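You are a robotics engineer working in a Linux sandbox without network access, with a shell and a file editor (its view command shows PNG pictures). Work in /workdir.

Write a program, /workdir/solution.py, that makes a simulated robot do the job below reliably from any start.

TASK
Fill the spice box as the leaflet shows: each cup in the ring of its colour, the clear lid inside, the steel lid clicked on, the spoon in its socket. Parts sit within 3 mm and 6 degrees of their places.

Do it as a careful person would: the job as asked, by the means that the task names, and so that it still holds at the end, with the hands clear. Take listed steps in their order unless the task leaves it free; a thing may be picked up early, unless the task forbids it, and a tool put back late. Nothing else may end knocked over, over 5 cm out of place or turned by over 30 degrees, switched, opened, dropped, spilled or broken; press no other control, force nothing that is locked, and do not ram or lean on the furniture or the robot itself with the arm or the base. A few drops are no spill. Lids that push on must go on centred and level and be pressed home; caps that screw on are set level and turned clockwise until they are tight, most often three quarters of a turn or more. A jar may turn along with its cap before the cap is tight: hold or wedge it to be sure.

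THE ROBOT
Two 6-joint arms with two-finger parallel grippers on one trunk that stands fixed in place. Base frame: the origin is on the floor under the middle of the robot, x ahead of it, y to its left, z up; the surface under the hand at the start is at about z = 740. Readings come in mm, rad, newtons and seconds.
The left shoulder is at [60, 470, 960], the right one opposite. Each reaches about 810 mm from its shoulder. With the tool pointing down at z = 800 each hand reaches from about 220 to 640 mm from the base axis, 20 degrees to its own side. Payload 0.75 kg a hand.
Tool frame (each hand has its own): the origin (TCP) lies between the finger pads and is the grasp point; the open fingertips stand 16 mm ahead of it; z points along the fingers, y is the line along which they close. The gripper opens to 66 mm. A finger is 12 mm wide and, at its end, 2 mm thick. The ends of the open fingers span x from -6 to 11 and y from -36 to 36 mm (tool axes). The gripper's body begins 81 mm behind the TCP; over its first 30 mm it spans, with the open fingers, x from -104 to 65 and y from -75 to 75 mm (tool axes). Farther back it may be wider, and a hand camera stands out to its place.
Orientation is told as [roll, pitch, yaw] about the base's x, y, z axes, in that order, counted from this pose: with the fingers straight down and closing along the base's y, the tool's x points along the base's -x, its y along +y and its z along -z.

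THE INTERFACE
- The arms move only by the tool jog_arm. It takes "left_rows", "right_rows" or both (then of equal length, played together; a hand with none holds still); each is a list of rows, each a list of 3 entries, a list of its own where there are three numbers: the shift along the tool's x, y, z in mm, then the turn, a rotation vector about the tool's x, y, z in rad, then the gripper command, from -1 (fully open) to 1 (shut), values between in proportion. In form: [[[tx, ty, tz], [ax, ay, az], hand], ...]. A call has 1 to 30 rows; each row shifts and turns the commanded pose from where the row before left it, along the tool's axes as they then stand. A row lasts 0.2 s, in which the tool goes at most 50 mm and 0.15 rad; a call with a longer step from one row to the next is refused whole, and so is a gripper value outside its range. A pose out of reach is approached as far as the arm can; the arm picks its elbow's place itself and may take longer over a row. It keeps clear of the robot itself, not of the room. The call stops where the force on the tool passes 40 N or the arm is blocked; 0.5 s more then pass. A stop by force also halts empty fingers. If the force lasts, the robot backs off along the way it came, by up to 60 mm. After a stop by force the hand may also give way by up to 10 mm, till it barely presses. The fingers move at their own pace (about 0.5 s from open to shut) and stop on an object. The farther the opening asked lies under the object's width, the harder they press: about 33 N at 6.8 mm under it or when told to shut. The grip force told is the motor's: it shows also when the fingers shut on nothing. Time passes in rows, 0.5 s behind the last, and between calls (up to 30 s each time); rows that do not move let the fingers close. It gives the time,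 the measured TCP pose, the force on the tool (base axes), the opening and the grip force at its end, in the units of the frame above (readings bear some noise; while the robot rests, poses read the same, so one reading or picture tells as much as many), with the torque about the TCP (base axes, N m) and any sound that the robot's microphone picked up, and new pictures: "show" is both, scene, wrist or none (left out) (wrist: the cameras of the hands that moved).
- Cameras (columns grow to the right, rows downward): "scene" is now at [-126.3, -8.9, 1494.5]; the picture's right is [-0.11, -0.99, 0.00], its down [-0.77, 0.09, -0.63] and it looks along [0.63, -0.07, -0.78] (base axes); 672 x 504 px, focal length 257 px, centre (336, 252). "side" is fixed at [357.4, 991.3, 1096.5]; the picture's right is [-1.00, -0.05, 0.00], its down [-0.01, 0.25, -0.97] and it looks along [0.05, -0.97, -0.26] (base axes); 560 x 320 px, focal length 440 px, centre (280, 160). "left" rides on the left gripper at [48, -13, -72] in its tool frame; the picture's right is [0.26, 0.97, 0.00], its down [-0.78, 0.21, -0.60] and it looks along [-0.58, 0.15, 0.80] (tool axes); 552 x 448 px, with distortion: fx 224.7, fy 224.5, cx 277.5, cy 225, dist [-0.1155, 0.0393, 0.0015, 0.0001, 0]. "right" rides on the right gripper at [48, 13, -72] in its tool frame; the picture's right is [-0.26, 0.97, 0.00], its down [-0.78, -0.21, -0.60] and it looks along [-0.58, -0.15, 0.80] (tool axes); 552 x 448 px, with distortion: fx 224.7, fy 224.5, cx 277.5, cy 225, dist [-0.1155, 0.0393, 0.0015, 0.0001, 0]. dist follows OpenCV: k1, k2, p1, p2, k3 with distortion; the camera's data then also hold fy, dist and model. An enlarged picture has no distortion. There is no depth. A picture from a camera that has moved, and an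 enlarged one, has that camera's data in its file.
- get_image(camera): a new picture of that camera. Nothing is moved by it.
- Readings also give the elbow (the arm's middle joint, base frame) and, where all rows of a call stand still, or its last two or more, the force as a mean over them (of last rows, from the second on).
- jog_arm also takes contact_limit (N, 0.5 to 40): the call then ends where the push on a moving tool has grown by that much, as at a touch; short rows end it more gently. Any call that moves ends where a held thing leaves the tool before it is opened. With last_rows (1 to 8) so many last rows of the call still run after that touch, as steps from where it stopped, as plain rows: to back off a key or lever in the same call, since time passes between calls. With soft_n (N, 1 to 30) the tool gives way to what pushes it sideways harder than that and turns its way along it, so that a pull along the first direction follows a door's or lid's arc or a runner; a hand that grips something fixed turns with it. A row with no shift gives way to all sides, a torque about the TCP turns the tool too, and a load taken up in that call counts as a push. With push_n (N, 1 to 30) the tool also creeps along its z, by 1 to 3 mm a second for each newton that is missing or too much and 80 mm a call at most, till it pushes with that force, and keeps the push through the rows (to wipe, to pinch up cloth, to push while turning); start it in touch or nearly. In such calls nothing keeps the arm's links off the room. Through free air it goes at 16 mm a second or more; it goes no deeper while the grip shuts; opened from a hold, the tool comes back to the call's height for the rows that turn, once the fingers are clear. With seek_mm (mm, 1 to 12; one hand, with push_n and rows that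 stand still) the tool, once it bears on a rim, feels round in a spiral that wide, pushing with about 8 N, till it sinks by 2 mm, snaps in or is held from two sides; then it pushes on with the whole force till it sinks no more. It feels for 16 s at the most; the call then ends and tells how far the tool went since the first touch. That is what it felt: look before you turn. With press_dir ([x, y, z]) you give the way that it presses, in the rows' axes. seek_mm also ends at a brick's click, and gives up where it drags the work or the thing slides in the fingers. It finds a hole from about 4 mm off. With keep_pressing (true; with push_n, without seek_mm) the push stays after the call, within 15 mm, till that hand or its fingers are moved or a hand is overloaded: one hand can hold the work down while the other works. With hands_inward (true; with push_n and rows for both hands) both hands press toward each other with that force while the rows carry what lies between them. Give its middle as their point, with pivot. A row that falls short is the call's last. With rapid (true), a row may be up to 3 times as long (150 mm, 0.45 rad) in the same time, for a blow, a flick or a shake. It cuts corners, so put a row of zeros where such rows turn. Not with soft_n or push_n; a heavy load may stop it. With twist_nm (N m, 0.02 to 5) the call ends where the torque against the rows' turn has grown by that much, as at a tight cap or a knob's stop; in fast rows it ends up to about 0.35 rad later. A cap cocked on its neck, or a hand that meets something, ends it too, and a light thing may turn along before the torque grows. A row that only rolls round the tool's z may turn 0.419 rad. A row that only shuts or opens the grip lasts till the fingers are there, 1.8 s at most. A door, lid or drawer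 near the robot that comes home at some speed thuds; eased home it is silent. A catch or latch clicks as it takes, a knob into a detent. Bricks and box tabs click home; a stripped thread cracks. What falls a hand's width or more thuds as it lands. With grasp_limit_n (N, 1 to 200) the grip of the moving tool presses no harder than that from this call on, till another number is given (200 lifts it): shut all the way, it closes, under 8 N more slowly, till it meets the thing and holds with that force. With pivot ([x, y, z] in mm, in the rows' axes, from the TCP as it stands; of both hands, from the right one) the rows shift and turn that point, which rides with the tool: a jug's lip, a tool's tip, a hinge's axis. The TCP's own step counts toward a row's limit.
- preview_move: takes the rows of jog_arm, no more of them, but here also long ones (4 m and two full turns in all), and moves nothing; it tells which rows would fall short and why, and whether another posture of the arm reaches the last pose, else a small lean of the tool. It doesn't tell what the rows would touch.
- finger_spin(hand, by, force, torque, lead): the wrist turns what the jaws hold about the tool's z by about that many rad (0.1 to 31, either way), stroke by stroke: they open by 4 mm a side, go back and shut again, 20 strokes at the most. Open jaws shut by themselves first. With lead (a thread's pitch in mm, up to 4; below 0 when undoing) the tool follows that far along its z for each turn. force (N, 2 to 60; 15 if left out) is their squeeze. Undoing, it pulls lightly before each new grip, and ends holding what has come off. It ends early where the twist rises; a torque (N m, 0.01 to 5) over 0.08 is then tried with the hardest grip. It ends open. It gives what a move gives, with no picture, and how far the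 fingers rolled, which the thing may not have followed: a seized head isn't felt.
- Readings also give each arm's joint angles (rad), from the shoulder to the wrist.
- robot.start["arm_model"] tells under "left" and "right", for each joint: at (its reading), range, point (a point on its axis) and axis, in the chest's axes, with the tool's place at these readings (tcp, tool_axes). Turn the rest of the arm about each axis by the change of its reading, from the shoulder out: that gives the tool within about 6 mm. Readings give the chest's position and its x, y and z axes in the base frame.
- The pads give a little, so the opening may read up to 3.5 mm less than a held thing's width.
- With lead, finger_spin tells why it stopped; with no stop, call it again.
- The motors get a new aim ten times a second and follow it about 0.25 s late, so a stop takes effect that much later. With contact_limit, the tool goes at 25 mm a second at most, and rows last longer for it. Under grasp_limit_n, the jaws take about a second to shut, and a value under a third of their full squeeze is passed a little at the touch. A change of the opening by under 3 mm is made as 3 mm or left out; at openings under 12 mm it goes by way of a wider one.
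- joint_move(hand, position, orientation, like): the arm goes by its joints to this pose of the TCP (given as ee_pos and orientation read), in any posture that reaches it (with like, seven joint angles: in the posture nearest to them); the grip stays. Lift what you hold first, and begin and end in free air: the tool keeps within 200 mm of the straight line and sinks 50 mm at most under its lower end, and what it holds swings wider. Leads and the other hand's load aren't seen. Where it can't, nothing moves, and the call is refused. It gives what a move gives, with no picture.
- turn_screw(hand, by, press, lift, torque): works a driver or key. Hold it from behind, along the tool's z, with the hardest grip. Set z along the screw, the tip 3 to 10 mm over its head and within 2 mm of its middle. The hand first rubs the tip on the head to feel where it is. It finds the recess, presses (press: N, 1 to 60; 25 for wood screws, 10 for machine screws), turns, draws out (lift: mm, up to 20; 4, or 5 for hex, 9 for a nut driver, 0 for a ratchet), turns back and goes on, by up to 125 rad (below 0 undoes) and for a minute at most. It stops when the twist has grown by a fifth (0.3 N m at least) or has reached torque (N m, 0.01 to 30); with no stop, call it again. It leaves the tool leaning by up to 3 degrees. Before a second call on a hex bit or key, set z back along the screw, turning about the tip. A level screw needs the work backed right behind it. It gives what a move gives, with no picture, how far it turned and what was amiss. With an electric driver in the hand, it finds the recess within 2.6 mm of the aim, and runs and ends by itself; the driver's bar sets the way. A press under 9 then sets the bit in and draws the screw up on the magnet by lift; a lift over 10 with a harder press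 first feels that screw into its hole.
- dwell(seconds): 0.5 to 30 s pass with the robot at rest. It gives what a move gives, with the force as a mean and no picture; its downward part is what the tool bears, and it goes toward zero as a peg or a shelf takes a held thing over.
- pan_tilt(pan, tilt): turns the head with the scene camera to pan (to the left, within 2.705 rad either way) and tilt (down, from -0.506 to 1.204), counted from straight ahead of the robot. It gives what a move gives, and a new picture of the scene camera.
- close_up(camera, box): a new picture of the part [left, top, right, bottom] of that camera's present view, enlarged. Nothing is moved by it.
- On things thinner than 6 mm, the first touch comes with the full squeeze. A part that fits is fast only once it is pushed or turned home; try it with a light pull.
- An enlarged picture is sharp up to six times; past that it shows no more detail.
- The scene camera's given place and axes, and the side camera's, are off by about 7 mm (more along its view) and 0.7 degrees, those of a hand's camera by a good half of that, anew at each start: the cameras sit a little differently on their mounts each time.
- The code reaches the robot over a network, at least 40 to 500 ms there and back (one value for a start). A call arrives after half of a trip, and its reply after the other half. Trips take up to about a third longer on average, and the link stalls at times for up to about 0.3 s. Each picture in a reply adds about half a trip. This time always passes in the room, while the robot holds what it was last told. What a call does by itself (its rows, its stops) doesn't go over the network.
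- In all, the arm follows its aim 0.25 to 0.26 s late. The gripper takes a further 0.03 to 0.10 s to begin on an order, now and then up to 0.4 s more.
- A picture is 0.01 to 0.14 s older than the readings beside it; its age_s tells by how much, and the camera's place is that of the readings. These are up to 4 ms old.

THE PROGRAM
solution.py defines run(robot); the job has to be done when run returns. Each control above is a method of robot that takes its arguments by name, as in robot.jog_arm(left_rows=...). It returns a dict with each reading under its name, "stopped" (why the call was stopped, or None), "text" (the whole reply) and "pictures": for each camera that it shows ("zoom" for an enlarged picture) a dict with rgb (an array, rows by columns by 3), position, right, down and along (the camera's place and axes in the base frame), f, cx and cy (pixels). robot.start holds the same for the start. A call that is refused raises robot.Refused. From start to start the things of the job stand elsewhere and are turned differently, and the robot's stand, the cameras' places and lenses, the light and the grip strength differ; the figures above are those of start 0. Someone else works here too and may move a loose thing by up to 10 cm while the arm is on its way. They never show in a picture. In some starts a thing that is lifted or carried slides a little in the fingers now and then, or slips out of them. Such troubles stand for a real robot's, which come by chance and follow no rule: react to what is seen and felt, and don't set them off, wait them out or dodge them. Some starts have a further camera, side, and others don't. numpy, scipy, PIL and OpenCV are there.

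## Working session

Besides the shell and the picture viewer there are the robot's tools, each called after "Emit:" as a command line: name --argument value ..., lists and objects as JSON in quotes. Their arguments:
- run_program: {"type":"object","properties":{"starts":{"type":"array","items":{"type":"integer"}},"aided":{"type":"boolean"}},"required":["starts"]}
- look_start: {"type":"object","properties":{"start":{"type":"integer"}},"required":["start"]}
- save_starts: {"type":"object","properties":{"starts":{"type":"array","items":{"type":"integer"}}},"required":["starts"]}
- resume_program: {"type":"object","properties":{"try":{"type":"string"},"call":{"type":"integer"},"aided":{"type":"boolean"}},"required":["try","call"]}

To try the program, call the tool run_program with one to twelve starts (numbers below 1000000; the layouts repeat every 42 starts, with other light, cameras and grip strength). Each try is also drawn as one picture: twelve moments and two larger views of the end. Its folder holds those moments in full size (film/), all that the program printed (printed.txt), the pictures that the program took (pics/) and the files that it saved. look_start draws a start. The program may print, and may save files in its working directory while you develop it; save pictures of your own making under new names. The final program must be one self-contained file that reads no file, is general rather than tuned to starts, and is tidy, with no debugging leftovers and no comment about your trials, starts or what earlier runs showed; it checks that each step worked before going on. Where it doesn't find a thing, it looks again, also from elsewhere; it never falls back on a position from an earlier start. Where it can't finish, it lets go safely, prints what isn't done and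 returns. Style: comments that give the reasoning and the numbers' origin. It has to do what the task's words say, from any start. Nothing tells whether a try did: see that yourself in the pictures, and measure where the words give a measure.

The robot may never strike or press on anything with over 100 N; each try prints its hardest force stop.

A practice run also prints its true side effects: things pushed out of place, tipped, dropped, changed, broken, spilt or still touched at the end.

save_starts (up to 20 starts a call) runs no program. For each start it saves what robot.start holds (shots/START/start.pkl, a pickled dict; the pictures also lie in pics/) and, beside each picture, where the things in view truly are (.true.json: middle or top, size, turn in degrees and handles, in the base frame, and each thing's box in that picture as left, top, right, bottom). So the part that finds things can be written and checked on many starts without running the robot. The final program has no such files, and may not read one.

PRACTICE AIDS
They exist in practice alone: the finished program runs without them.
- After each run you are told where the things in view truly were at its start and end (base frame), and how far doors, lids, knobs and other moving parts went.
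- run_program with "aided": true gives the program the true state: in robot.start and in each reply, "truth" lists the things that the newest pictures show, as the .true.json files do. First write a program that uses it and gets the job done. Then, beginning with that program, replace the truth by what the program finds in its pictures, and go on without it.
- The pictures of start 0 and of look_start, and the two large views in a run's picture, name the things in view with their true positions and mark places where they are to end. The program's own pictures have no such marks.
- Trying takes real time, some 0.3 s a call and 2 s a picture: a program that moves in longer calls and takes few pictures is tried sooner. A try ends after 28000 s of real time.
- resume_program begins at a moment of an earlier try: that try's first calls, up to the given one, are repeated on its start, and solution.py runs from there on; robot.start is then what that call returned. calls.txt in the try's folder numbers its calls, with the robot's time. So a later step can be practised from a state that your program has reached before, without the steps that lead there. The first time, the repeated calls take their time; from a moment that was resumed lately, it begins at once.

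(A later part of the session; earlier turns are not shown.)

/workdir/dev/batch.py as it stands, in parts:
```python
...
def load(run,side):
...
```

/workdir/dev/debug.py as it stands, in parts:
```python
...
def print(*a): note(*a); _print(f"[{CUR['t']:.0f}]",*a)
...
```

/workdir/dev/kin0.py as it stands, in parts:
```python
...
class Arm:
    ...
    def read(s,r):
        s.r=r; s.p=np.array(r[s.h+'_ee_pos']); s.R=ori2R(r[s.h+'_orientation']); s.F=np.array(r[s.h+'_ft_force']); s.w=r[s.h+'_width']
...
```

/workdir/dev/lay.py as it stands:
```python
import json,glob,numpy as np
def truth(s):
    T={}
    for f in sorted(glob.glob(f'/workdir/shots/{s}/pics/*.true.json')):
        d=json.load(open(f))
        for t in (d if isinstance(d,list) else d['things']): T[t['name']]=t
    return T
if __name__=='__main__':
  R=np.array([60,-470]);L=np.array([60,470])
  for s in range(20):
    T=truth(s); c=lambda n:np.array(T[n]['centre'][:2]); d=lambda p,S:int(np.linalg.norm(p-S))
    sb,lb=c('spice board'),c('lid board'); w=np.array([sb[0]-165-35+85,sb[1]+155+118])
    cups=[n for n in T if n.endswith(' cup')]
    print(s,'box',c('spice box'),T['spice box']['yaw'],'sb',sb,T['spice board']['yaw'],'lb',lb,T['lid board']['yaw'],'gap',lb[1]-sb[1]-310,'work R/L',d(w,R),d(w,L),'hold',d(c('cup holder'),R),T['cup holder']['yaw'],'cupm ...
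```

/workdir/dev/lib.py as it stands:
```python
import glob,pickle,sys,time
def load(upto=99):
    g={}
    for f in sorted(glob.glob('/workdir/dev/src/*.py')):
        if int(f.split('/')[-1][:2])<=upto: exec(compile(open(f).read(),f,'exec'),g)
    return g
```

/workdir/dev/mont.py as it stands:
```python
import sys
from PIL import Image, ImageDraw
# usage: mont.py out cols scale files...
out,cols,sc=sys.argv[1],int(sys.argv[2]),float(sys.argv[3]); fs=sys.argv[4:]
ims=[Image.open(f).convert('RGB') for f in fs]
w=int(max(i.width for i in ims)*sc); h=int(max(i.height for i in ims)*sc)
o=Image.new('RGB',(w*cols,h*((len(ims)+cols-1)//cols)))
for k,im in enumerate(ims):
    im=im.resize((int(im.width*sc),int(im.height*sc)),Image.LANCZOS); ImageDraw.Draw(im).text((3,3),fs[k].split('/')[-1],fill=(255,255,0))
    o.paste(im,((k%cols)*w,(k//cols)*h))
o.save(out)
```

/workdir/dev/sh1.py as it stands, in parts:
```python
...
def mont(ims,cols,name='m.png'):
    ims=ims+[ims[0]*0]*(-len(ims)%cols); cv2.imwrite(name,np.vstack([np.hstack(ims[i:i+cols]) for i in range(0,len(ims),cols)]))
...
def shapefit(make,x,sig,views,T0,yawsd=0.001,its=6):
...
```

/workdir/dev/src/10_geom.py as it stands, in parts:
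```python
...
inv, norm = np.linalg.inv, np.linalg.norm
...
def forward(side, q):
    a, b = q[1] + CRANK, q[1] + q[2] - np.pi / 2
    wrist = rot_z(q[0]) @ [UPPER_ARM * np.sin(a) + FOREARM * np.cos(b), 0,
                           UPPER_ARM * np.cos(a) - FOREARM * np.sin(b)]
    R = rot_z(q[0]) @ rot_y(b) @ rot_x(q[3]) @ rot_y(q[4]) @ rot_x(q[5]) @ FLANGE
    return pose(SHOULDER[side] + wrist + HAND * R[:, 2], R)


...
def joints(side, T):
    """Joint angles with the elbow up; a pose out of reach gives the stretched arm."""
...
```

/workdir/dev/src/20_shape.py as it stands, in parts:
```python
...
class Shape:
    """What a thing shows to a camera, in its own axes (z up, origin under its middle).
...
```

Emit:
run_program --starts '[16,10,12,5]'

```text
start 16: the program ran to its end; ended at 205 s after 114 calls; force stops 1, the hardest at 43 N; side effects: none; picture: runs/012_start16/film.png
truly, at the start (base frame, mm): spice box middle [590.0, 18.0, 768.0], turned -90.0 degrees; cup holder middle [638.0, -370.0, 756.0], turned 86.0 degrees; salt cup middle [495.0, -219.0, 770.0], turned -90.0 degrees; turmeric cup middle [411.0, -402.0, 770.0], turned 74.0 degrees; mustard seed cup middle [416.0, -216.0, 770.0], turned -177.0 degrees; fennel cup middle [485.0, -296.0, 770.0], turned -90.0 degrees; chilli powder cup middle [659.0, -143.0, 770.0], turned -90.0 degrees; cumin cup middle [592.0, -204.0, 770.0], turned -180.0 degrees; rock salt cup middle [560.0, -143.0, 770.0], turned -162.0 degrees; clear inner lid middle [472.0, 251.0, 759.0], turned -96.0 degrees; spice spoon middle [409.0, -140.0, 791.0], turned -90.0 degrees; spice box lid middle [633.0, 360.0, 774.0], turned -96.0 degrees; spice board middle [545.0, -264.0, 755.0],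 turned -90.0 degrees; lid board middle [557.0, 308.0, 744.0], turned -96.0 degrees
truly, at the end (base frame, mm): spice box middle [563.0, 18.0, 768.0], turned -75.0 degrees; cup holder middle [638.0, -370.0, 756.0], turned 86.0 degrees; salt cup middle [495.0, -219.0, 770.0], turned -90.0 degrees; turmeric cup middle [411.0, -402.0, 770.0], turned 74.0 degrees; mustard seed cup middle [416.0, -216.0, 770.0], turned -177.0 degrees; fennel cup middle [485.0, -296.0, 770.0], turned -90.0 degrees; chilli powder cup middle [659.0, -143.0, 770.0], turned -90.0 degrees; cumin cup middle [592.0, -204.0, 770.0], turned -180.0 degrees; rock salt cup middle [560.0, -143.0, 770.0], turned -162.0 degrees; clear inner lid middle [472.0, 251.0, 759.0], turned -96.0 degrees; spice spoon middle [587.0, -70.0, 792.0], turned -80.0 degrees; spice box lid middle [560.0, 31.0, 813.0], turned -109.0 degrees; lid board middle [557.0, 308.0, 744.0], turned -96.0 degrees; spice board middle [545.0, -264.0, 755.0], turned -90.0 degrees

start 10: the program ran to its end; ended at 6 s after 6 calls; force stops 0; side effects: none; picture: runs/012_start10/film.png
truly, at the start (base frame, mm): spice box middle [484.0, 30.0, 768.0], turned -91.0 degrees; cup holder middle [538.0, -340.0, 759.0], turned 84.0 degrees; salt cup middle [386.0, -224.0, 770.0], turned -87.0 degrees; turmeric cup middle [304.0, -378.0, 770.0], turned -66.0 degrees; mustard seed cup middle [424.0, -149.0, 770.0], turned -65.0 degrees; fennel cup middle [380.0, -302.0, 770.0], turned -87.0 degrees; chilli powder cup middle [578.0, -192.0, 770.0], turned 109.0 degrees; cumin cup middle [304.0, -49.0, 761.0], turned 125.0 degrees; rock salt cup middle [338.0, -162.0, 770.0], turned 12.0 degrees; clear inner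 lid middle [364.0, 254.0, 759.0], turned -91.0 degrees; spice spoon middle [297.0, -149.0, 791.0], turned -87.0 degrees; spice box lid middle [514.0, 378.0, 774.0], turned -91.0 degrees; spice board middle [438.0, -267.0, 755.0], turned -87.0 degrees; lid board middle [443.0, 319.0, 744.0], turned -91.0 degrees
truly, at the end (base frame, mm): spice box middle [484.0, 30.0, 768.0], turned -91.0 degrees; cup holder middle [538.0, -340.0, 759.0], turned 84.0 degrees; salt cup middle [386.0, -224.0, 770.0], turned -87.0 degrees; turmeric cup middle [304.0, -378.0, 770.0], turned -66.0 degrees; mustard seed cup middle [424.0, -149.0, 770.0], turned -65.0 degrees; fennel cup middle [380.0, -302.0, 770.0], turned -87.0 degrees; chilli powder cup middle [578.0, -192.0, 770.0], turned 109.0 degrees; cumin cup middle [304.0, -49.0, 761.0], turned 125.0 degrees; rock salt cup middle [338.0, -162.0, 770.0], turned 12.0 degrees; clear inner lid middle [364.0, 254.0, 759.0], turned -91.0 degrees; spice spoon middle [297.0, -149.0, 791.0], turned -87.0 degrees; spice box lid middle [514.0, 378.0, 774.0], turned -91.0 degrees; lid board middle [443.0, 319.0, 744.0], turned -91.0 degrees; spice board middle [438.0, -267.0, 755.0], turned -87.0 degrees; yellow t-shirt middle [633.0, -590.0, 772.0], its own corners (two of the hem, then the upper outer ends) [[554.0, -595.0, 741.0], [626.0, -587.0, 741.0], [682.0, -689.0, 741.0], [579.0, -513.0, 741.0]], the middle of its top edge [717.0, -613.0, 745.0], 21% lying open; blue napkin middle [641.0, 618.0, 765.0], its own corners [[600.0, 626.0, 741.0], [638.0, 728.0, 741.0], [592.0, 637.0, 789.0], [707.0, 494.0, 743.0]], 21% lying open
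[4]   File "solution.py", line 1529, in run
    try: _run(robot)
         ~~~~^^^^^^^
  File "solution.py", line 1461, in run
    Job(robot).do()
    ~~~~~~~~~~~~~^^
  File "solution.py", line 1539, in do
    self.seats={t:s for t,s in self.seats.items() if t.name in ONLY}; _do(self)
                                                                      ~~~^^^^^^
  File "solution.py", line 1446, in do
    self.step(todo[0])
    ~~~~~~~~~^^^^^^^^^
  File "solution.py", line 1403, in step
    return self.draw_box_near()
           ~~~~~~~~~~~~~~~~~~^^
  File "solution.py", line 1385, in draw_box_near
    goals = [shifted(goal, target - here) for goal in self.goals(thing)]
                                                      ~~~~~~~~~~^^^^^^^
  File "solution.py", line 1269, in goals
    seat = self.seats[thing]
           ~~~~~~~~~~^^^^^^^
KeyError: <<run_path>.Thing object at 0x7f3a1ce23350>

start 12: the program ran to its end; ended at 9 s after 6 calls; force stops 0; side effects: none; picture: runs/012_start12/film.png
truly, at the start (base frame, mm): spice box middle [540.0, 18.0, 768.0], turned -90.0 degrees; cup holder middle [587.0, -365.0, 759.0], turned -176.0 degrees; salt cup middle [450.0, -220.0, 770.0], turned -90.0 degrees; turmeric cup middle [391.0, -386.0, 770.0], turned 153.0 degrees; mustard seed cup middle [530.0, -145.0, 770.0], turned -90.0 degrees; fennel cup middle [440.0, -297.0, 770.0], turned -90.0 degrees; chilli powder cup middle [649.0, -183.0, 770.0], turned -21.0 degrees; cumin cup middle [368.0, -63.0, 761.0], turned 17.0 degrees; rock salt cup middle [453.0, -137.0, 770.0], turned -52.0 degrees; clear inner lid middle [426.0, 233.0, 759.0], turned -92.0 degrees; spice spoon middle [365.0, -140.0, 791.0], turned -90.0 degrees; spice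 box lid middle [577.0, 355.0, 774.0], turned -92.0 degrees; spice board middle [500.0, -265.0, 755.0], turned -90.0 degrees; lid board middle [506.0, 297.0, 744.0], turned -92.0 degrees
truly, at the end (base frame, mm): spice box middle [540.0, 18.0, 768.0], turned -90.0 degrees; cup holder middle [587.0, -365.0, 759.0], turned -176.0 degrees; salt cup middle [450.0, -220.0, 770.0], turned -90.0 degrees; turmeric cup middle [391.0, -386.0, 770.0], turned 153.0 degrees; mustard seed cup middle [530.0, -145.0, 770.0], turned -90.0 degrees; fennel cup middle [440.0, -297.0, 770.0], turned -90.0 degrees; chilli powder cup middle [649.0, -183.0, 770.0], turned -21.0 degrees; cumin cup middle [368.0, -63.0, 761.0], turned 17.0 degrees; rock salt cup middle [453.0, -137.0, 770.0], turned -52.0 degrees; clear inner lid middle [426.0, 233.0, 759.0], turned -92.0 degrees; spice spoon middle [365.0, -140.0, 791.0], turned -90.0 degrees; spice box lid middle [577.0, 355.0, 774.0], turned -92.0 degrees; lid board middle [506.0, 297.0, 744.0], turned -92.0 degrees; spice board middle [500.0, -265.0, 755.0], turned -90.0 degrees; yellow t-shirt middle [683.0, -591.0, 772.0], its own corners (two of the hem, then the upper outer ends) [[604.0, -595.0, 741.0], [676.0, -587.0, 741.0], [732.0, -689.0, 741.0], [628.0, -514.0, 741.0]], the middle of its top edge [767.0, -614.0, 745.0], 21% lying open; blue napkin middle [692.0, 618.0, 765.0], its own corners [[650.0, 626.0, 741.0], [688.0, 728.0, 741.0], [642.0, 637.0, 789.0], [757.0, 494.0, 743.0]], 21% lying open
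[4]   File "solution.py", line 1529, in run
    try: _run(robot)
         ~~~~^^^^^^^
  File "solution.py", line 1461, in run
    Job(robot).do()
    ~~~~~~~~~~~~~^^
  File "solution.py", line 1539, in do
    self.seats={t:s for t,s in self.seats.items() if t.name in ONLY}; _do(self)
                                                                      ~~~^^^^^^
  File "solution.py", line 1446, in do
    self.step(todo[0])
    ~~~~~~~~~^^^^^^^^^
  File "solution.py", line 1403, in step
    return self.draw_box_near()
           ~~~~~~~~~~~~~~~~~~^^
  File "solution.py", line 1385, in draw_box_near
    goals = [shifted(goal, target - here) for goal in self.goals(thing)]
                                                      ~~~~~~~~~~^^^^^^^
  File "solution.py", line 1269, in goals
    seat = self.seats[thing]
           ~~~~~~~~~~^^^^^^^
KeyError: <<run_path>.Thing object at 0x7f0ba3e9b350>

start 5: the program ran to its end; ended at 8 s after 6 calls; force stops 0; side effects: none; picture: runs/012_start5/film.png
truly, at the start (base frame, mm): spice box middle [473.0, 74.0, 768.0], turned -89.0 degrees; cup holder middle [575.0, -291.0, 756.0], turned 169.0 degrees; salt cup middle [400.0, -170.0, 770.0], turned -90.0 degrees; turmeric cup middle [293.0, -321.0, 770.0], turned -130.0 degrees; mustard seed cup middle [480.0, -95.0, 770.0], turned -90.0 degrees; fennel cup middle [423.0, -318.0, 770.0], turned 78.0 degrees; chilli powder cup middle [599.0, -74.0, 770.0], turned 115.0 degrees; cumin cup middle [322.0, -154.0, 770.0], turned -15.0 degrees; rock salt cup middle [298.0, 33.0, 761.0], turned 85.0 degrees; clear inner lid middle [354.0, 285.0, 759.0], turned -91.0 degrees; spice spoon middle [314.0, -90.0, 791.0], turned -90.0 degrees; spice box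 lid middle [505.0, 408.0, 774.0], turned -91.0 degrees; spice board middle [450.0, -215.0, 755.0], turned -90.0 degrees; lid board middle [433.0, 349.0, 744.0], turned -91.0 degrees
truly, at the end (base frame, mm): spice box middle [473.0, 74.0, 768.0], turned -89.0 degrees; cup holder middle [575.0, -291.0, 756.0], turned 169.0 degrees; salt cup middle [400.0, -170.0, 770.0], turned -90.0 degrees; turmeric cup middle [293.0, -321.0, 770.0], turned -130.0 degrees; mustard seed cup middle [480.0, -95.0, 770.0], turned -90.0 degrees; fennel cup middle [423.0, -318.0, 770.0], turned 78.0 degrees; chilli powder cup middle [599.0, -74.0, 770.0], turned 115.0 degrees; cumin cup middle [322.0, -154.0, 770.0], turned -15.0 degrees; rock salt cup middle [298.0, 33.0, 761.0], turned 85.0 degrees; clear inner lid middle [354.0, 285.0, 759.0], turned -91.0 degrees; spice spoon middle [314.0, -90.0, 791.0], turned -90.0 degrees; spice box lid middle [505.0, 408.0, 774.0], turned -91.0 degrees; lid board middle [433.0, 349.0, 744.0], turned -91.0 degrees; yellow t-shirt middle [633.0, -541.0, 772.0], its own corners (two of the hem, then the upper outer ends) [[554.0, -545.0, 741.0], [626.0, -537.0, 741.0], [682.0, -639.0, 741.0], [578.0, -464.0, 741.0]], the middle of its top edge [717.0, -564.0, 745.0], 21% lying open; spice board middle [450.0, -215.0, 755.0], turned -90.0 degrees; blue napkin middle [642.0, 668.0, 765.0], its own corners [[600.0, 676.0, 741.0], [638.0, 778.0, 741.0], [592.0, 687.0, 789.0], [707.0, 544.0, 743.0]], 21% lying open
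[4]   File "solution.py", line 1529, in run
    try: _run(robot)
         ~~~~^^^^^^^
  File "solution.py", line 1461, in run
    Job(robot).do()
    ~~~~~~~~~~~~~^^
  File "solution.py", line 1539, in do
    self.seats={t:s for t,s in self.seats.items() if t.name in ONLY}; _do(self)
                                                                      ~~~^^^^^^
  File "solution.py", line 1446, in do
    self.step(todo[0])
    ~~~~~~~~~^^^^^^^^^
  File "solution.py", line 1403, in step
    return self.draw_box_near()
           ~~~~~~~~~~~~~~~~~~^^
  File "solution.py", line 1385, in draw_box_near
    goals = [shifted(goal, target - here) for goal in self.goals(thing)]
                                                      ~~~~~~~~~~^^^^^^^
  File "solution.py", line 1269, in goals
    seat = self.seats[thing]
           ~~~~~~~~~~^^^^^^^
KeyError: <<run_path>.Thing object at 0x7f07ad338160>
```

```bash
cd /workdir/runs; sed -n '14,200p' 012_start16/log.txt | cut -c1-200
```

```text
[47] v8 l box  True 0.60/0.60  333 [ 1.2  1.4  0.2  0.3 -0.1 -0.1]
[57] slid left 5.76 0.44 [13.   1.1  6.2] [7.3, -6.4, -2.4] None
[64] survey right board:[ 546 -268  740]y0 left board:[557 306 740]y-6 box:[440  16 740]y3 holder:[ 638 -372  749]y176 steel lid:[633 359 749] clear lid:[473 249 749] spoon block:[ 411 -144  749]y0 sa
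[64] plan steel lid 3.89 left 18.00
[72] v12 l box  True 0.68/0.69  252 [ 0.3  0.8 -0.8  0.  -0.1 -0.1]
[72] > pick left steel lid
[77] v13 l steel lid  True 0.71/0.72  161 [ 1.5 -1.8  1.5 -0.2 -0.2  0.1]
[79] v14 l steel lid  True 0.73/0.73  152 [ 0.1  0.2 -0.   0.  -0.2 -0. ]
[83] v15 l steel lid HELD True 0.76/0.76  124 [ 0.4  0.   0.1 -0.3 -1.5  0. ]
[83] > insert left
[88] v16 l steel lid HELD True 0.72/0.72  127 [ 0.1 -0.1 -0.  -0.  -0.1 -0. ]
[91] v18 l steel lid HELD True 0.74/0.74  127 [ 0. -0. -0. -0. -0.  0.]
[93] mouth [-0.  -0.5  5.6]
[95] down [0.9 0.1 2. ] [-4.0, 4.2, 5.8]
[96] press 10 [ 1.9 -1.4  1.4] [-3.0, 2.5, 13.6] None []
[97] press 20 [ 2.5 -1.6  0.4] [-7.6, 9.5, 19.3] None []
[98] SOUND heard: snap
[98] press 35 [ 4.8 -4.2 -4.1] [-10.0, 12.0, 25.6] None []
[99] STOP left stopped in row 2 (left hand): the force on the tool passed its limit at 43 N (the readings are from after the stop); the commanded pose is now the measured one
[99] press 50 [ 6.8 -7.7 -3.8] [0.1, -1.3, 1.9] stopped in row 2 (left hand): the force on the tool passed its limit at 43 N (the readings are from after the stop); the commanded pose is now the measu
[107] v23 s box  True 0.35/0.85 MOVED 182 [ 5.9 -8.   2.7 -0.   0.3  0.3]
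[107] survey box:[450   9 741]y4 steel lid:[450   8 788]
[107] plan spoon 3.41 right 10.00
[107] > pick right spoon
[107] > calibrate right
[114] v26 r holder  True 0.81  199 [ 2.5 -3.9  3.4 -1.3 -1.9 -2.1]
[114] v26 r box  True 0.79  66 [-3.6 -0.1  9.3  1.2  0.2  0.6]
[114] v26 r steel lid  True 0.56  77 [ 0.6 -0.6 -1.6  0.1 -0.2  0. ]
[114] v26 r right board  True 0.93  80 [ 0.1  0.1 -1.8 -0.5  0.3 -0.3]
[118] v27 r steel lid  True 0.65  165 [-0.8  1.  -1.  -0.2  0.2  0.1]
[118] v27 r box  True 0.90  42 [ 0.4  1.3 -0.3 -0.1 -0.1  0.4]
[118] v27 r right board  True 0.98  47 [-0.4  0.   0.6 -0.2  0.  -0.2]
[123] v28 r holder  True 0.81  447 [ 0.2 -0.9 -0.9 -0.  -0.2 -0.1]
[123] v28 r right board  True 0.99  54 [ 0.5 -0.7 -1.7 -0.1 -0.1 -0.1]
[130] v29 r spoon  True 0.74/0.66  46 [-0.8  2.7  0.   1.2 -0.7  0.3]
[131] v30 r spoon  True 0.89/0.89  68 [-0.3  1.3 -0.6  0.1  0.   0. ]
[135] v31 r spoon HELD True 0.89/0.91  88 [ 1.4  0.8 -1.5 -1.6 -0.5  1. ]
[135] > insert right
[138] v32 r spoon HELD True 0.91/0.93  85 [-0.2 -0.6  1.1 -0.   0.1 -0.6]
[138] v33 r box  True 0.75/0.75  82 [-0.3 -1.1  1.2 -0.2  0.1 -0.1]
[143] v34 r spoon HELD True 0.92/0.92  83 [-0.2 -0.4  0.8  0.3  0.1 -0.1]
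[143] v35 r box  True 0.77/0.77  79 [-0.3 -1.1  1.6  0.1 -0.  -0. ]
[146] mouth [ 0.  -0.1  2.7]
[148] down [2.1 0.9 0.4] [0.8, 0.3, 5.5]
[157] survey right board:[ 543 -271  740]y-0 box:[446   7 742]y4 holder:[ 635 -377  748]y176 steel lid:[446   6 788] spoon block:[ 409 -145  749]y-0 salt:[ 493 -226  749] fennel:[ 483 -303  749] musta
[157] > slide_box
[165] v39 l box  True 0.77/0.79  51 [ 0.4  0.4 -0.5  0.   0.1  0.3]
[174] slid left 5.50 0.31 [-25.6 -20.9   2.6] [-11.9, 5.9, 5.1] None
[181] survey box:[554  26 740]y10 steel lid:[554  26 786] spoon:[574 -79 748]y10
[181] > slide_box
[190] v43 l box  True 0.87/0.87  45 [-2.1 -0.   2.5 -0.1 -0.  -0. ]
[197] slid left 5.50 0.44 [-11.9 -17.9   7.8] [-12.8, 7.4, 4.4] None
[204] survey box:[563  26 740]y13 steel lid:[563  26 786] spoon:[588 -78 748]y13
[204] right offsets [-1.2 -0.4  0.7  1.5  0.8 -3. ] mount [ 3.5 -3.1 -3.9]
[204] left offsets [ 0.6  0.2 -0.5 -2.8 -0.1  0.4] mount [ 4.5  0.9 -1.8]
[204] real s 312.88
```

View /workdir/runs/012_start16/film.png

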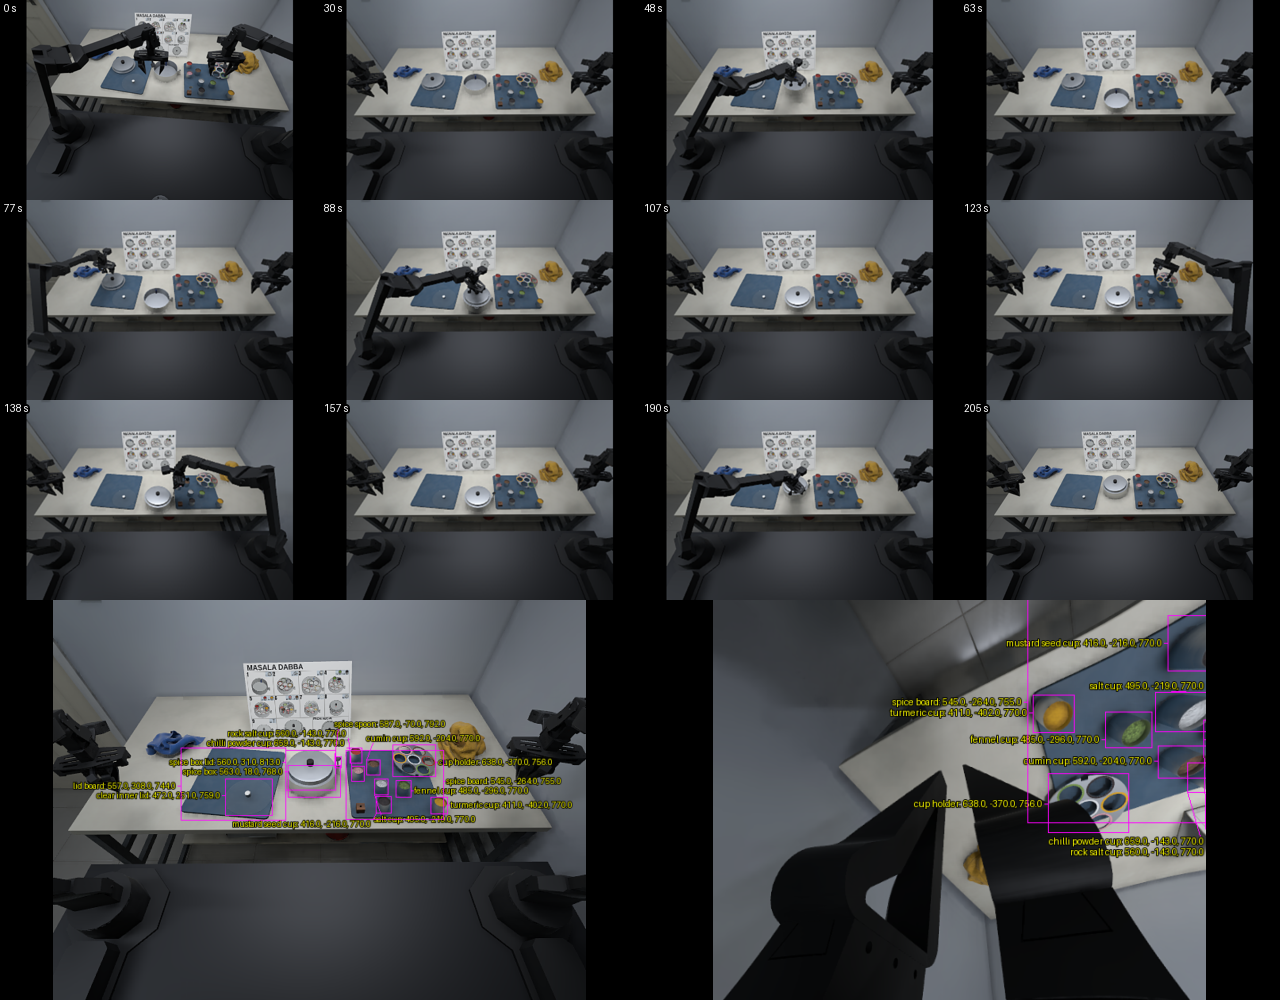

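```bash
cd /workdir/dev; rm -f m.png; python3 mont.py m.png 3 0.8 ../runs/012_start16/v0{30,31,34,35,20,21}.png
python3 - <<'EOF'
import pickle,numpy as np,glob
exec(open('src/10_geom.py').read()); np.set_printoptions(precision=1,suppress=True,linewidth=200)
REC=pickle.load(open('../runs/012_start16/rec.pkl','rb'))[0]
for r in REC:
    if r[0]=='read' and r[2]=='left' and 92<r[1]<99:
        q=joints('left',r[3]); J=np.array([(forward('left',q+1e-4*np.eye(6)[j])-forward('left',q))[:3,3]/1e-4 for j in range(6)])/1000
        print(round(r[1],1),(joints('left',r[4])-q)*1000,J@np.array(r[6]),r[6])
EOF
```

```text
93.1 [  0.8  -7.2 -17.8   1.1   7.8   4.2] [ 0.1 -1.5 -1.3  0.1 -0.5  0. ] [1.5, -1.6, 2.1]
94.7 [  1.6  -4.4  -6.7   0.4 -10.7   0.5] [-0.2 -2.7 -0.3 -0.   0.8  0. ] [-4.0, 4.2, 5.8]
96.0 [  1.8   4.2  -2.3  -2.2 -14.3   3. ] [-0.4 -7.6 -3.5  0.1 -0.   0. ] [-3.0, 2.5, 13.6]
97.0 [  1.9  21.1  -4.4  -4.  -20.1  -8.2] [  0.2 -10.   -3.    0.2   1.2   0. ] [-7.6, 9.5, 19.3]
98.0 [  1.4  34.3   4.6  -3.2 -28.1  -7.9] [  0.  -13.3  -4.2   0.2   1.4   0. ] [-10.0, 12.0, 25.6]
```

View /workdir/dev/m.png

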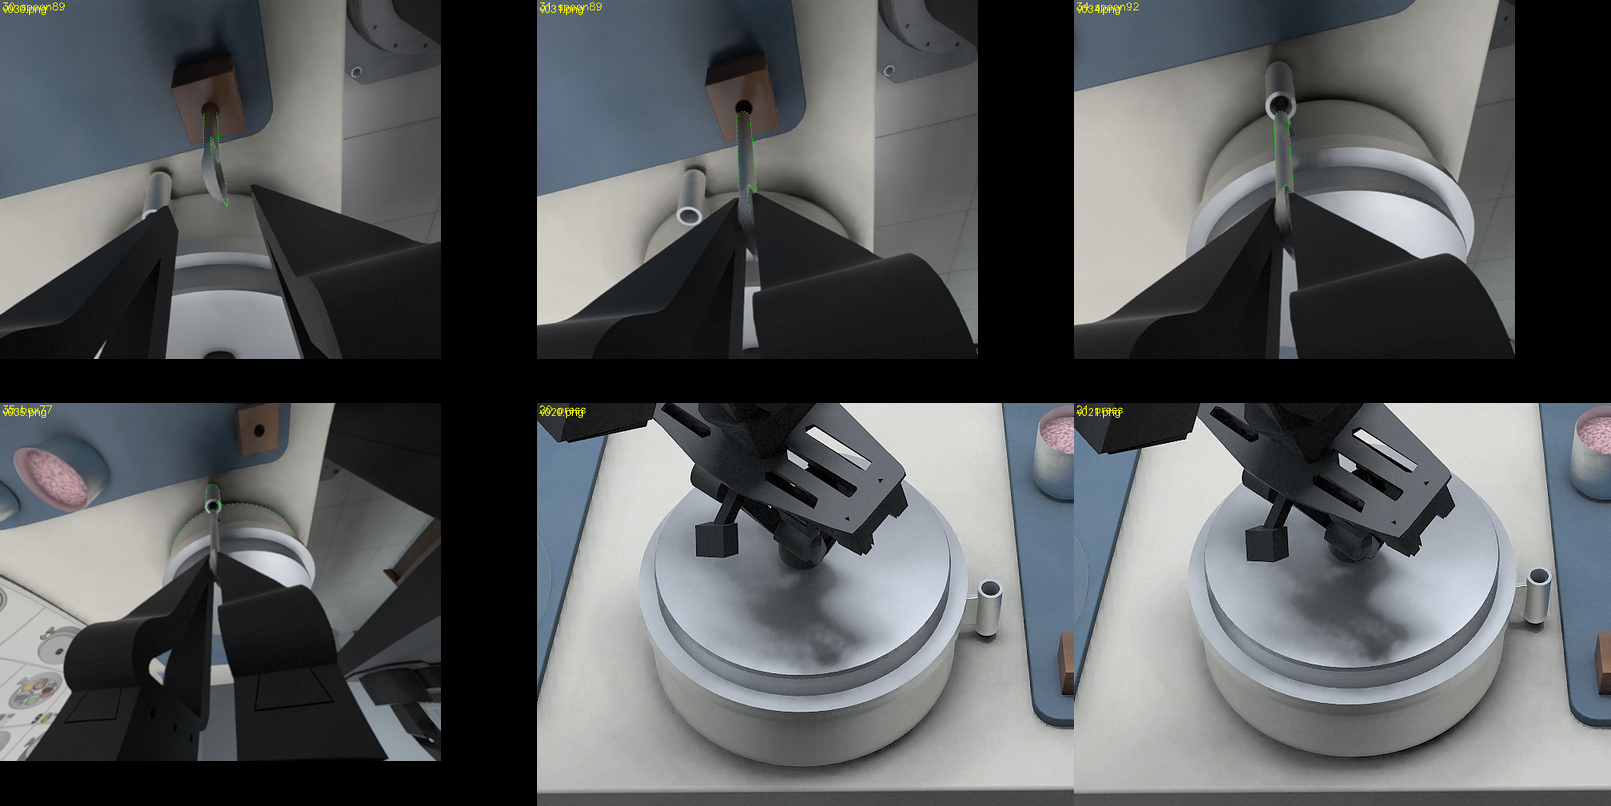

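```bash
cd /workdir/dev; rm -f m.png; python3 -c "
from PIL import Image
o=Image.new('RGB',(1400,1000))
for k,n in enumerate((100,101)):
    im=Image.open(f'../runs/011_start16/v{n}.png')
    o.paste(im.crop((50,0,190,250)).resize((560,1000),Image.LANCZOS).crop((0,0,350,1000)),(700*k,0))
    o.paste(im.crop((405,0,545,250)).resize((560,1000),Image.LANCZOS).crop((0,0,350,1000)),(700*k+350,0))
o.save('m.png')"
```

```text
(no output)
```

View /workdir/dev/m.png

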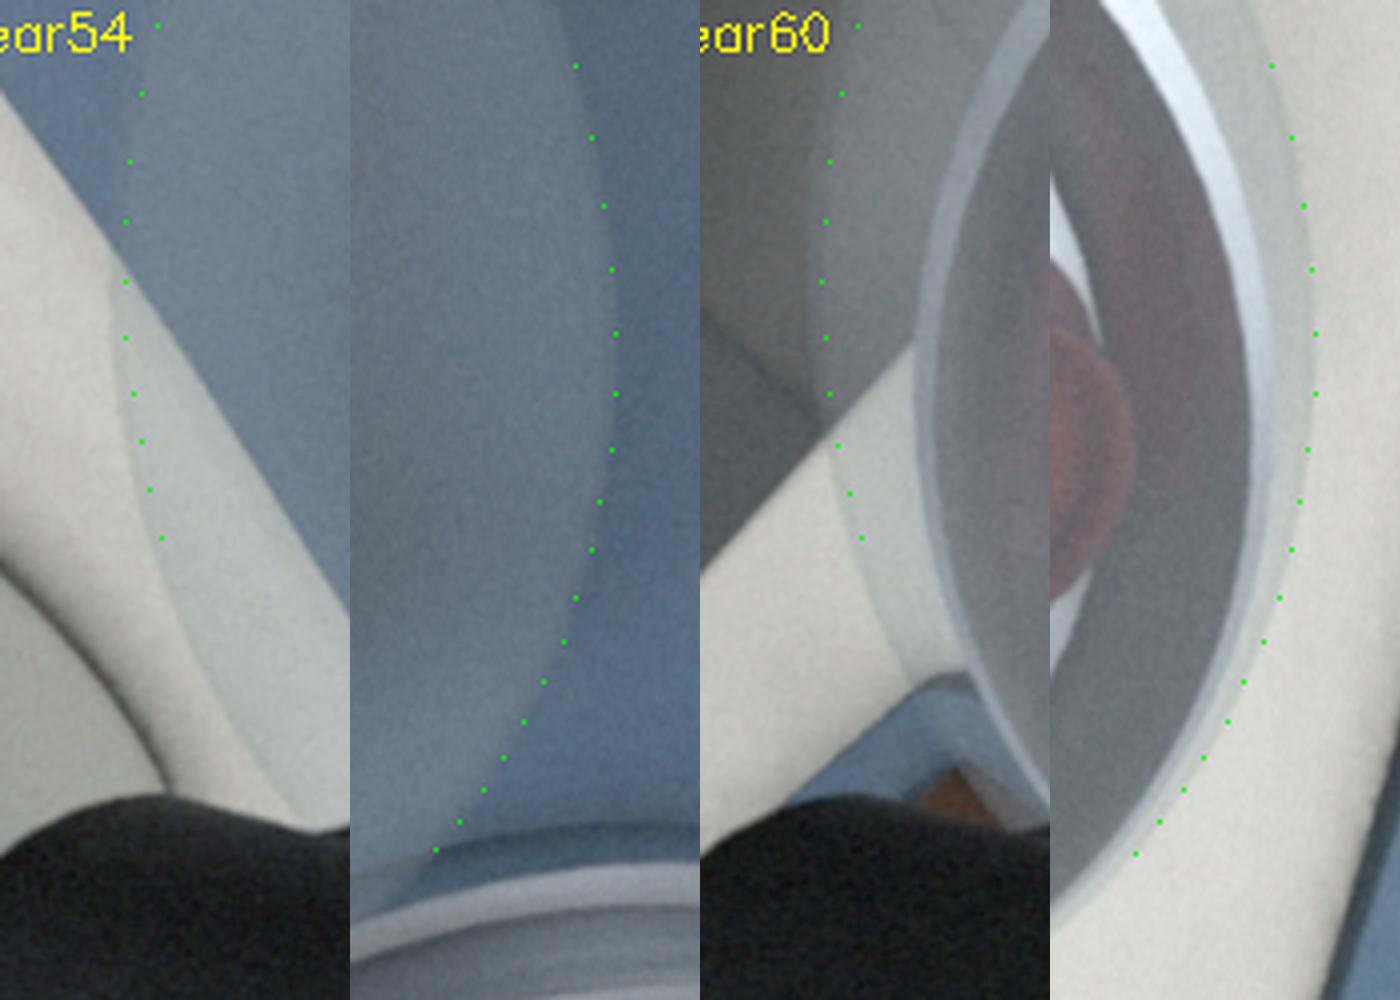

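```bash
cd /workdir/dev; python3 -c "
import lay
for s in (0,3,16):
  print({k:(v['size']) for k,v in lay.truth(s).items() if 'cup' not in k or 'holder' in k})"; cat sh1.py | head -70; ls ../runs/011_start16/pics | sed -n '195,204p'; cat ../runs/011_start16/pics/256*json
```

```text
{'spice box': [200.0, 174.0, 56.0], 'cup holder': [166.0, 165.0, 20.0], 'clear inner lid': [166.0, 166.0, 21.0], 'spice spoon': [24.0, 6.0, 83.0], 'spice box lid': [182.0, 182.0, 50.0], 'spice board': [310.0, 330.0, 31.0], 'lid board': [310.0, 330.0, 9.0]}
{'spice box': [200.0, 174.0, 56.0], 'cup holder': [166.0, 165.0, 20.0], 'clear inner lid': [166.0, 166.0, 21.0], 'spice spoon': [24.0, 6.0, 83.0], 'spice box lid': [182.0, 182.0, 50.0], 'spice board': [310.0, 330.0, 31.0], 'lid board': [310.0, 330.0, 9.0]}
{'spice box': [200.0, 174.0, 56.0], 'cup holder': [166.0, 165.0, 20.0], 'clear inner lid': [166.0, 166.0, 21.0], 'spice spoon': [24.0, 6.0, 83.0], 'spice box lid': [182.0, 182.0, 50.0], 'spice board': [310.0, 330.0, 31.0], 'lid board': [310.0, 330.0, 9.0]}
from lib import *
globals().update(load(30))
D=pickle.load(open('../runs/009_start0/data.pkl','rb'))
A=pickle.load(open('../runs/005_start0/data.pkl','rb'))[0];B=pickle.load(open('../runs/006_start0/data.pkl','rb'))[0]
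def overlay(v,C,P,sc=1,crop=True,size=420):
    uv=v.pixels(apply(C,P)); lo=np.maximum(uv.min(0)-12,0).astype(int); hi=np.minimum(uv.max(0)+12,v.size).astype(int)
    im=(v.rgb[lo[1]:hi[1],lo[0]:hi[0],::-1]**0.7*255).astype(np.uint8); sc=size/max(im.shape[:2]); im=cv2.resize(im,None,fx=sc,fy=sc,interpolation=cv2.INTER_CUBIC)
    for u in (uv-lo+0.5)*sc-0.5: cv2.circle(im,(int(round(u[0])),int(round(u[1]))),0,(0,0,255),2 if sc>2.5 else 1)
    o=np.zeros((size,size,3),np.uint8); o[:im.shape[0],:im.shape[1]]=im[:size,:size]; return o
def mont(ims,cols,name='m.png'):
    ims=ims+[ims[0]*0]*(-len(ims)%cols); cv2.imwrite(name,np.vstack([np.hstack(ims[i:i+cols]) for i in range(0,len(ims),cols)]))
def fingers(w):
    return Shape(blocks=[[(x,s*(w/2+y),17) for x in(-4,9) for y in(-1,3.5)]+[(x,s*(w/2+y),-42) for x in(-19,29) for y in(2,21)] for s in(-1,1)]+[brick((-26,33),(s*(w/2+2),s*(w/2+30)),(-82,-38)) for s in(-1,1)])
MOUNT={'l':pose((48.4,-12.9,-72.6),np.array([[0.2557,0.9668,0],[-0.7757,0.2051,-0.5968],[-0.577,0.1527,0.8024]]).T),'r':pose((48.3,12.7,-73.4),np.array([[-0.2564,0.9666,0],[-0.7755,-0.2058,-0.5969],[-0.577,-0.1529,0.8023]]).T)}
def shapefit(make,x,sig,views,T0,yawsd=0.001,its=6):
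    names=list(x); x=np.array([x[n] for n in names],float); sig=np.array([sig.get(n,2.) for n in names]); x0=x.copy()
    mk=lambda x:make(**dict(zip(names,x)))
    def vis(v,hw,sh,C):
        eye=inv(C)[:3,3]; step=4*norm(eye)/v.focal[0]; P,T=sh.edges(eye,step)
        ok=~sh.hides(P,eye)&v.inside(v.pixels(apply(C,P)))
        if hw: ok&=~fingers(hw[1]).hides(apply(MOUNT[hw[0]]@C,P),MOUNT[hw[0]][:3,3])
        return P,T,ok,eye,step
    Cs=[]; Vs=[]
    for pic,hw,*T in views:
        v=View(pic); C=inv(v.told)@(T[0] if T else T0)
        S=np.diag(np.r_[13,13,5,.03,.03,yawsd]**2)
        def f(C): P,T,ok,*_=vis(v,hw,mk(x),C); return P[ok],T[ok]
        r=fit(v,C,S,f)
        if r: Cs.append(r[0]); Vs.append((v,hw))
    n=len(x)
    for reach in (6,6,5,4,3,3,2,2)[:its+2]:
        H=np.zeros((n+6*len(Vs),)*2); g=np.zeros(len(H)); H[:n,:n]=np.diag(1/sig**2); g[:n]=(x0-x)/sig**2; sh=[]
        for i,((v,hw),C) in enumerate(zip(Vs,Cs)):
            P,T,ok,eye,step=vis(v,hw,mk(x),C); uv,nr,J=v.linearised(C,P[ok],T[ok]); wh,w=v.peaks(uv,nr,reach)
            like=w*np.exp(-.5*(wh/(reach*.4))**2); k=like.argmax(1); aim=wh[np.arange(len(k)),k]; like=like.max(1)
            Jx=np.stack([((v.pixels(apply(C,mk(x+np.eye(n)[j]*1e-5).edges(eye,step)[0][ok]))-uv)*nr).sum(1)/1e-5 for j in range(n)],1)
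            F=np.zeros((len(J),len(H))); F[:,:n]=Jx; s=slice(n+6*i,n+6*i+6); F[:,s]=J
            H+=(F.T*like)@F; g+=F.T@(like*aim); H[s,s]+=np.diag([.1,.1,.1,1e3,1e3,1e3]); sh.append(round(like.mean(),2))
        d=np.linalg.solve(H,g); x=x+d[:n]; Cs=[nudged(C,d[n+6*i:n+6*i+6]) for i,C in enumerate(Cs)]
    print({k:round(float(a),2) for k,a in zip(names,x)},sh)
    ims=[]
    for (v,hw),C in zip(Vs,Cs): P,T,ok,*_=vis(v,hw,mk(x),C); ims.append(overlay(v,C,P[ok]))
    return ims
if __name__=='__main__':
    def box(ri,zf,z0,sy,sr,sb,s0,s1,kx,kw,k1,k2):
        return Shape(rims=[(0,0,56,87),(0,0,56,ri),(0,0,zf,ri),(0,0,z0,87),(0,sy,s1,sr),(0,sy,s1,sb),(0,sy,s0,sr)],walls=[(0,0,87,z0,56),(0,sy,sr,s0,s1)],plates=[(0,0,zf-.1,87)],
            lines=[((kx,s*kw,zf),(kx,s*kw,k1)) for s in(-1,1)]+[((kx,s*kw,k1),(kx,0,k2)) for s in(-1,1)]+[((kx,-kw,zf),(kx,kw,zf))])
    ims=shapefit(box,dict(ri=85,zf=3,z0=1,sy=-106.5,sr=6.3,sb=4,s0=18,s1=52,kx=80,kw=4.5,k1=38,k2=46),dict(s0=8,s1=5),[(D['scene','box'],0),(D['side','box'],0),(A[28]['pic'],('r',66)),(A[27]['pic'],('r',66)),(A[35]['pic'],('l',66)),(A[26]['pic'],('r',66))],upright((490,31,740)),.02)
    mont(ims,3)
267_right.json
267_right.png
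276_zoom.json
276_zoom.png
277_zoom.json
277_zoom.png
278_zoom.json
278_zoom.png
280_left.json
280_left.pngcat: '../runs/011_start16/pics/256*json': No such file or directory
```

```bash
cd /workdir/dev; cat lib.py; python3 - <<'EOF'
import glob,json
fs=sorted(glob.glob('../runs/011_start16/pics/*.png')); print(len(fs),[f.split('/')[-1] for f in fs[:8]]); print(open(fs[104].replace('.png','.json')).read())
EOF
```

```text
import glob,pickle,sys,time
def load(upto=99):
    g={}
    for f in sorted(glob.glob('/workdir/dev/src/*.py')):
        if int(f.split('/')[-1][:2])<=upto: exec(compile(open(f).read(),f,'exec'),g)
    return g
160 ['000_left.png', '000_right.png', '000_scene.png', '000_side.png', '003_scene.png', '004_zoom.png', '005_zoom.png', '006_zoom.png']
{"position": [414.9, 267.1, 866.3], "right": [0.3069, 0.9517, -0.0133], "down": [0.6596, -0.2026, 0.7239], "along": [0.6861, -0.2309, -0.6898], "f": 224.7, "cx": 277.5, "cy": 225.0, "fy": 224.5, "dist": [-0.1155, 0.0393, 0.0015, 0.0001, 0], "model": "radial", "age_s": 0.055}
```

```bash
cd /workdir/dev; cat >> lib.py <<'EOF'
import json,numpy as np
from PIL import Image
def pic(run,n):
    f=sorted(glob.glob(f'/workdir/runs/{run}/pics/*.png')); f=[x for x in f if not x.split('/')[-1].startswith('000')][n]
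    d=json.load(open(f.replace('.png','.json'))); d['rgb']=np.array(Image.open(f).convert('RGB')); return d
def rec(run): return pickle.load(open(f'/workdir/runs/{run}/rec.pkl','rb'))[0]
EOF
cat > sh5.py <<'EOF'
from sh1 import *
def views(runs,name,near=200):
    out=[]
    for run in runs:
        w={}
        for r in rec(run):
            if r[0]=='read': w[r[2]]=r[5]
            if r[0]=='see' and r[6]==name and r[3] and norm(r[9][0][:3,3])<near:
                out.append((run,r[2],r[7],(pic(run,r[2]),(r[3][0],w[r[3]]),r[5]@r[9][0])))
    return out
if __name__=='__main__':
    V=views(['011_start16','011_start2','011_start3','011_start13'],'clear lid'); print([(v[0][-2:],v[1],v[2]) for v in V])
    keep=[];last=None
    for v in V:
        if v[2] is None or last is None: keep.append(v[3])
        last=v[2]
    print(len(keep))
    def lid(z0,rk,k0,k1,rt,kt): return Shape(rims=[(0,0,z0,83),(0,0,z0,83.0001),(0,0,z0,82.9999),(0,0,k0,rk),(0,0,k1,rk),(0,0,kt,rt)],walls=[(0,0,rk,k0,k1)],plates=[(0,0,k1,rk)])
    import sh1
    ims=shapefit(lid,dict(z0=1.6,rk=10,k0=6.5,k1=18.7,rt=8,kt=21),dict(z0=0.001),keep[:12],None)
    mont([ims[i] for i in (1,2,4,5,7,8)],3)
EOF
rm -f m.png; python3 sh5.py
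```

```text
[('16', 98, None), ('16', 99, None), ('16', 100, 'left'), ('16', 101, 'left'), ('16', 103, 'left'), ('16', 105, 'left'), ('16', 107, 'left'), ('16', 109, 'left'), ('16', 111, 'left'), ('16', 116, None), ('16', 117, None), ('16', 118, 'left'), ('16', 119, 'left'), ('16', 121, 'left'), ('16', 123, 'left'), ('16', 125, 'left'), ('16', 127, 'left'), ('16', 129, 'left'), ('16', 134, None), ('16', 135, None), ('16', 136, 'left'), ('16', 137, 'left'), ('16', 139, 'left'), ('16', 141, 'left'), ('16', 143, 'left'), ('16', 145, 'left'), ('t2', 109, None), ('t2', 110, None), ('t2', 111, 'left'), ('t2', 112, 'left'), ('t2', 114, 'left'), ('t2', 116, 'left'), ('t3', 115, None), ('t3', 116, None), ('t3', 117, 'left'), ('t3', 118, 'left'), ('t3', 120, 'left'), ('t3', 122, 'left'), ('13', 105, None), ('13', 106, None), ('13', 107, 'left'), ('13', 108, 'left'), ('13', 110, 'left')]
18
{'z0': 1.6, 'rk': 10.03, 'k0': 6.34, 'k1': 18.51, 'rt': 8.24, 'kt': 21.04} [np.float64(0.65), np.float64(0.59), np.float64(0.25), np.float64(0.68), np.float64(0.66), np.float64(0.18), np.float64(0.64), np.float64(0.62), np.float64(0.17), np.float64(0.8), np.float64(0.7), np.float64(0.71)]
```

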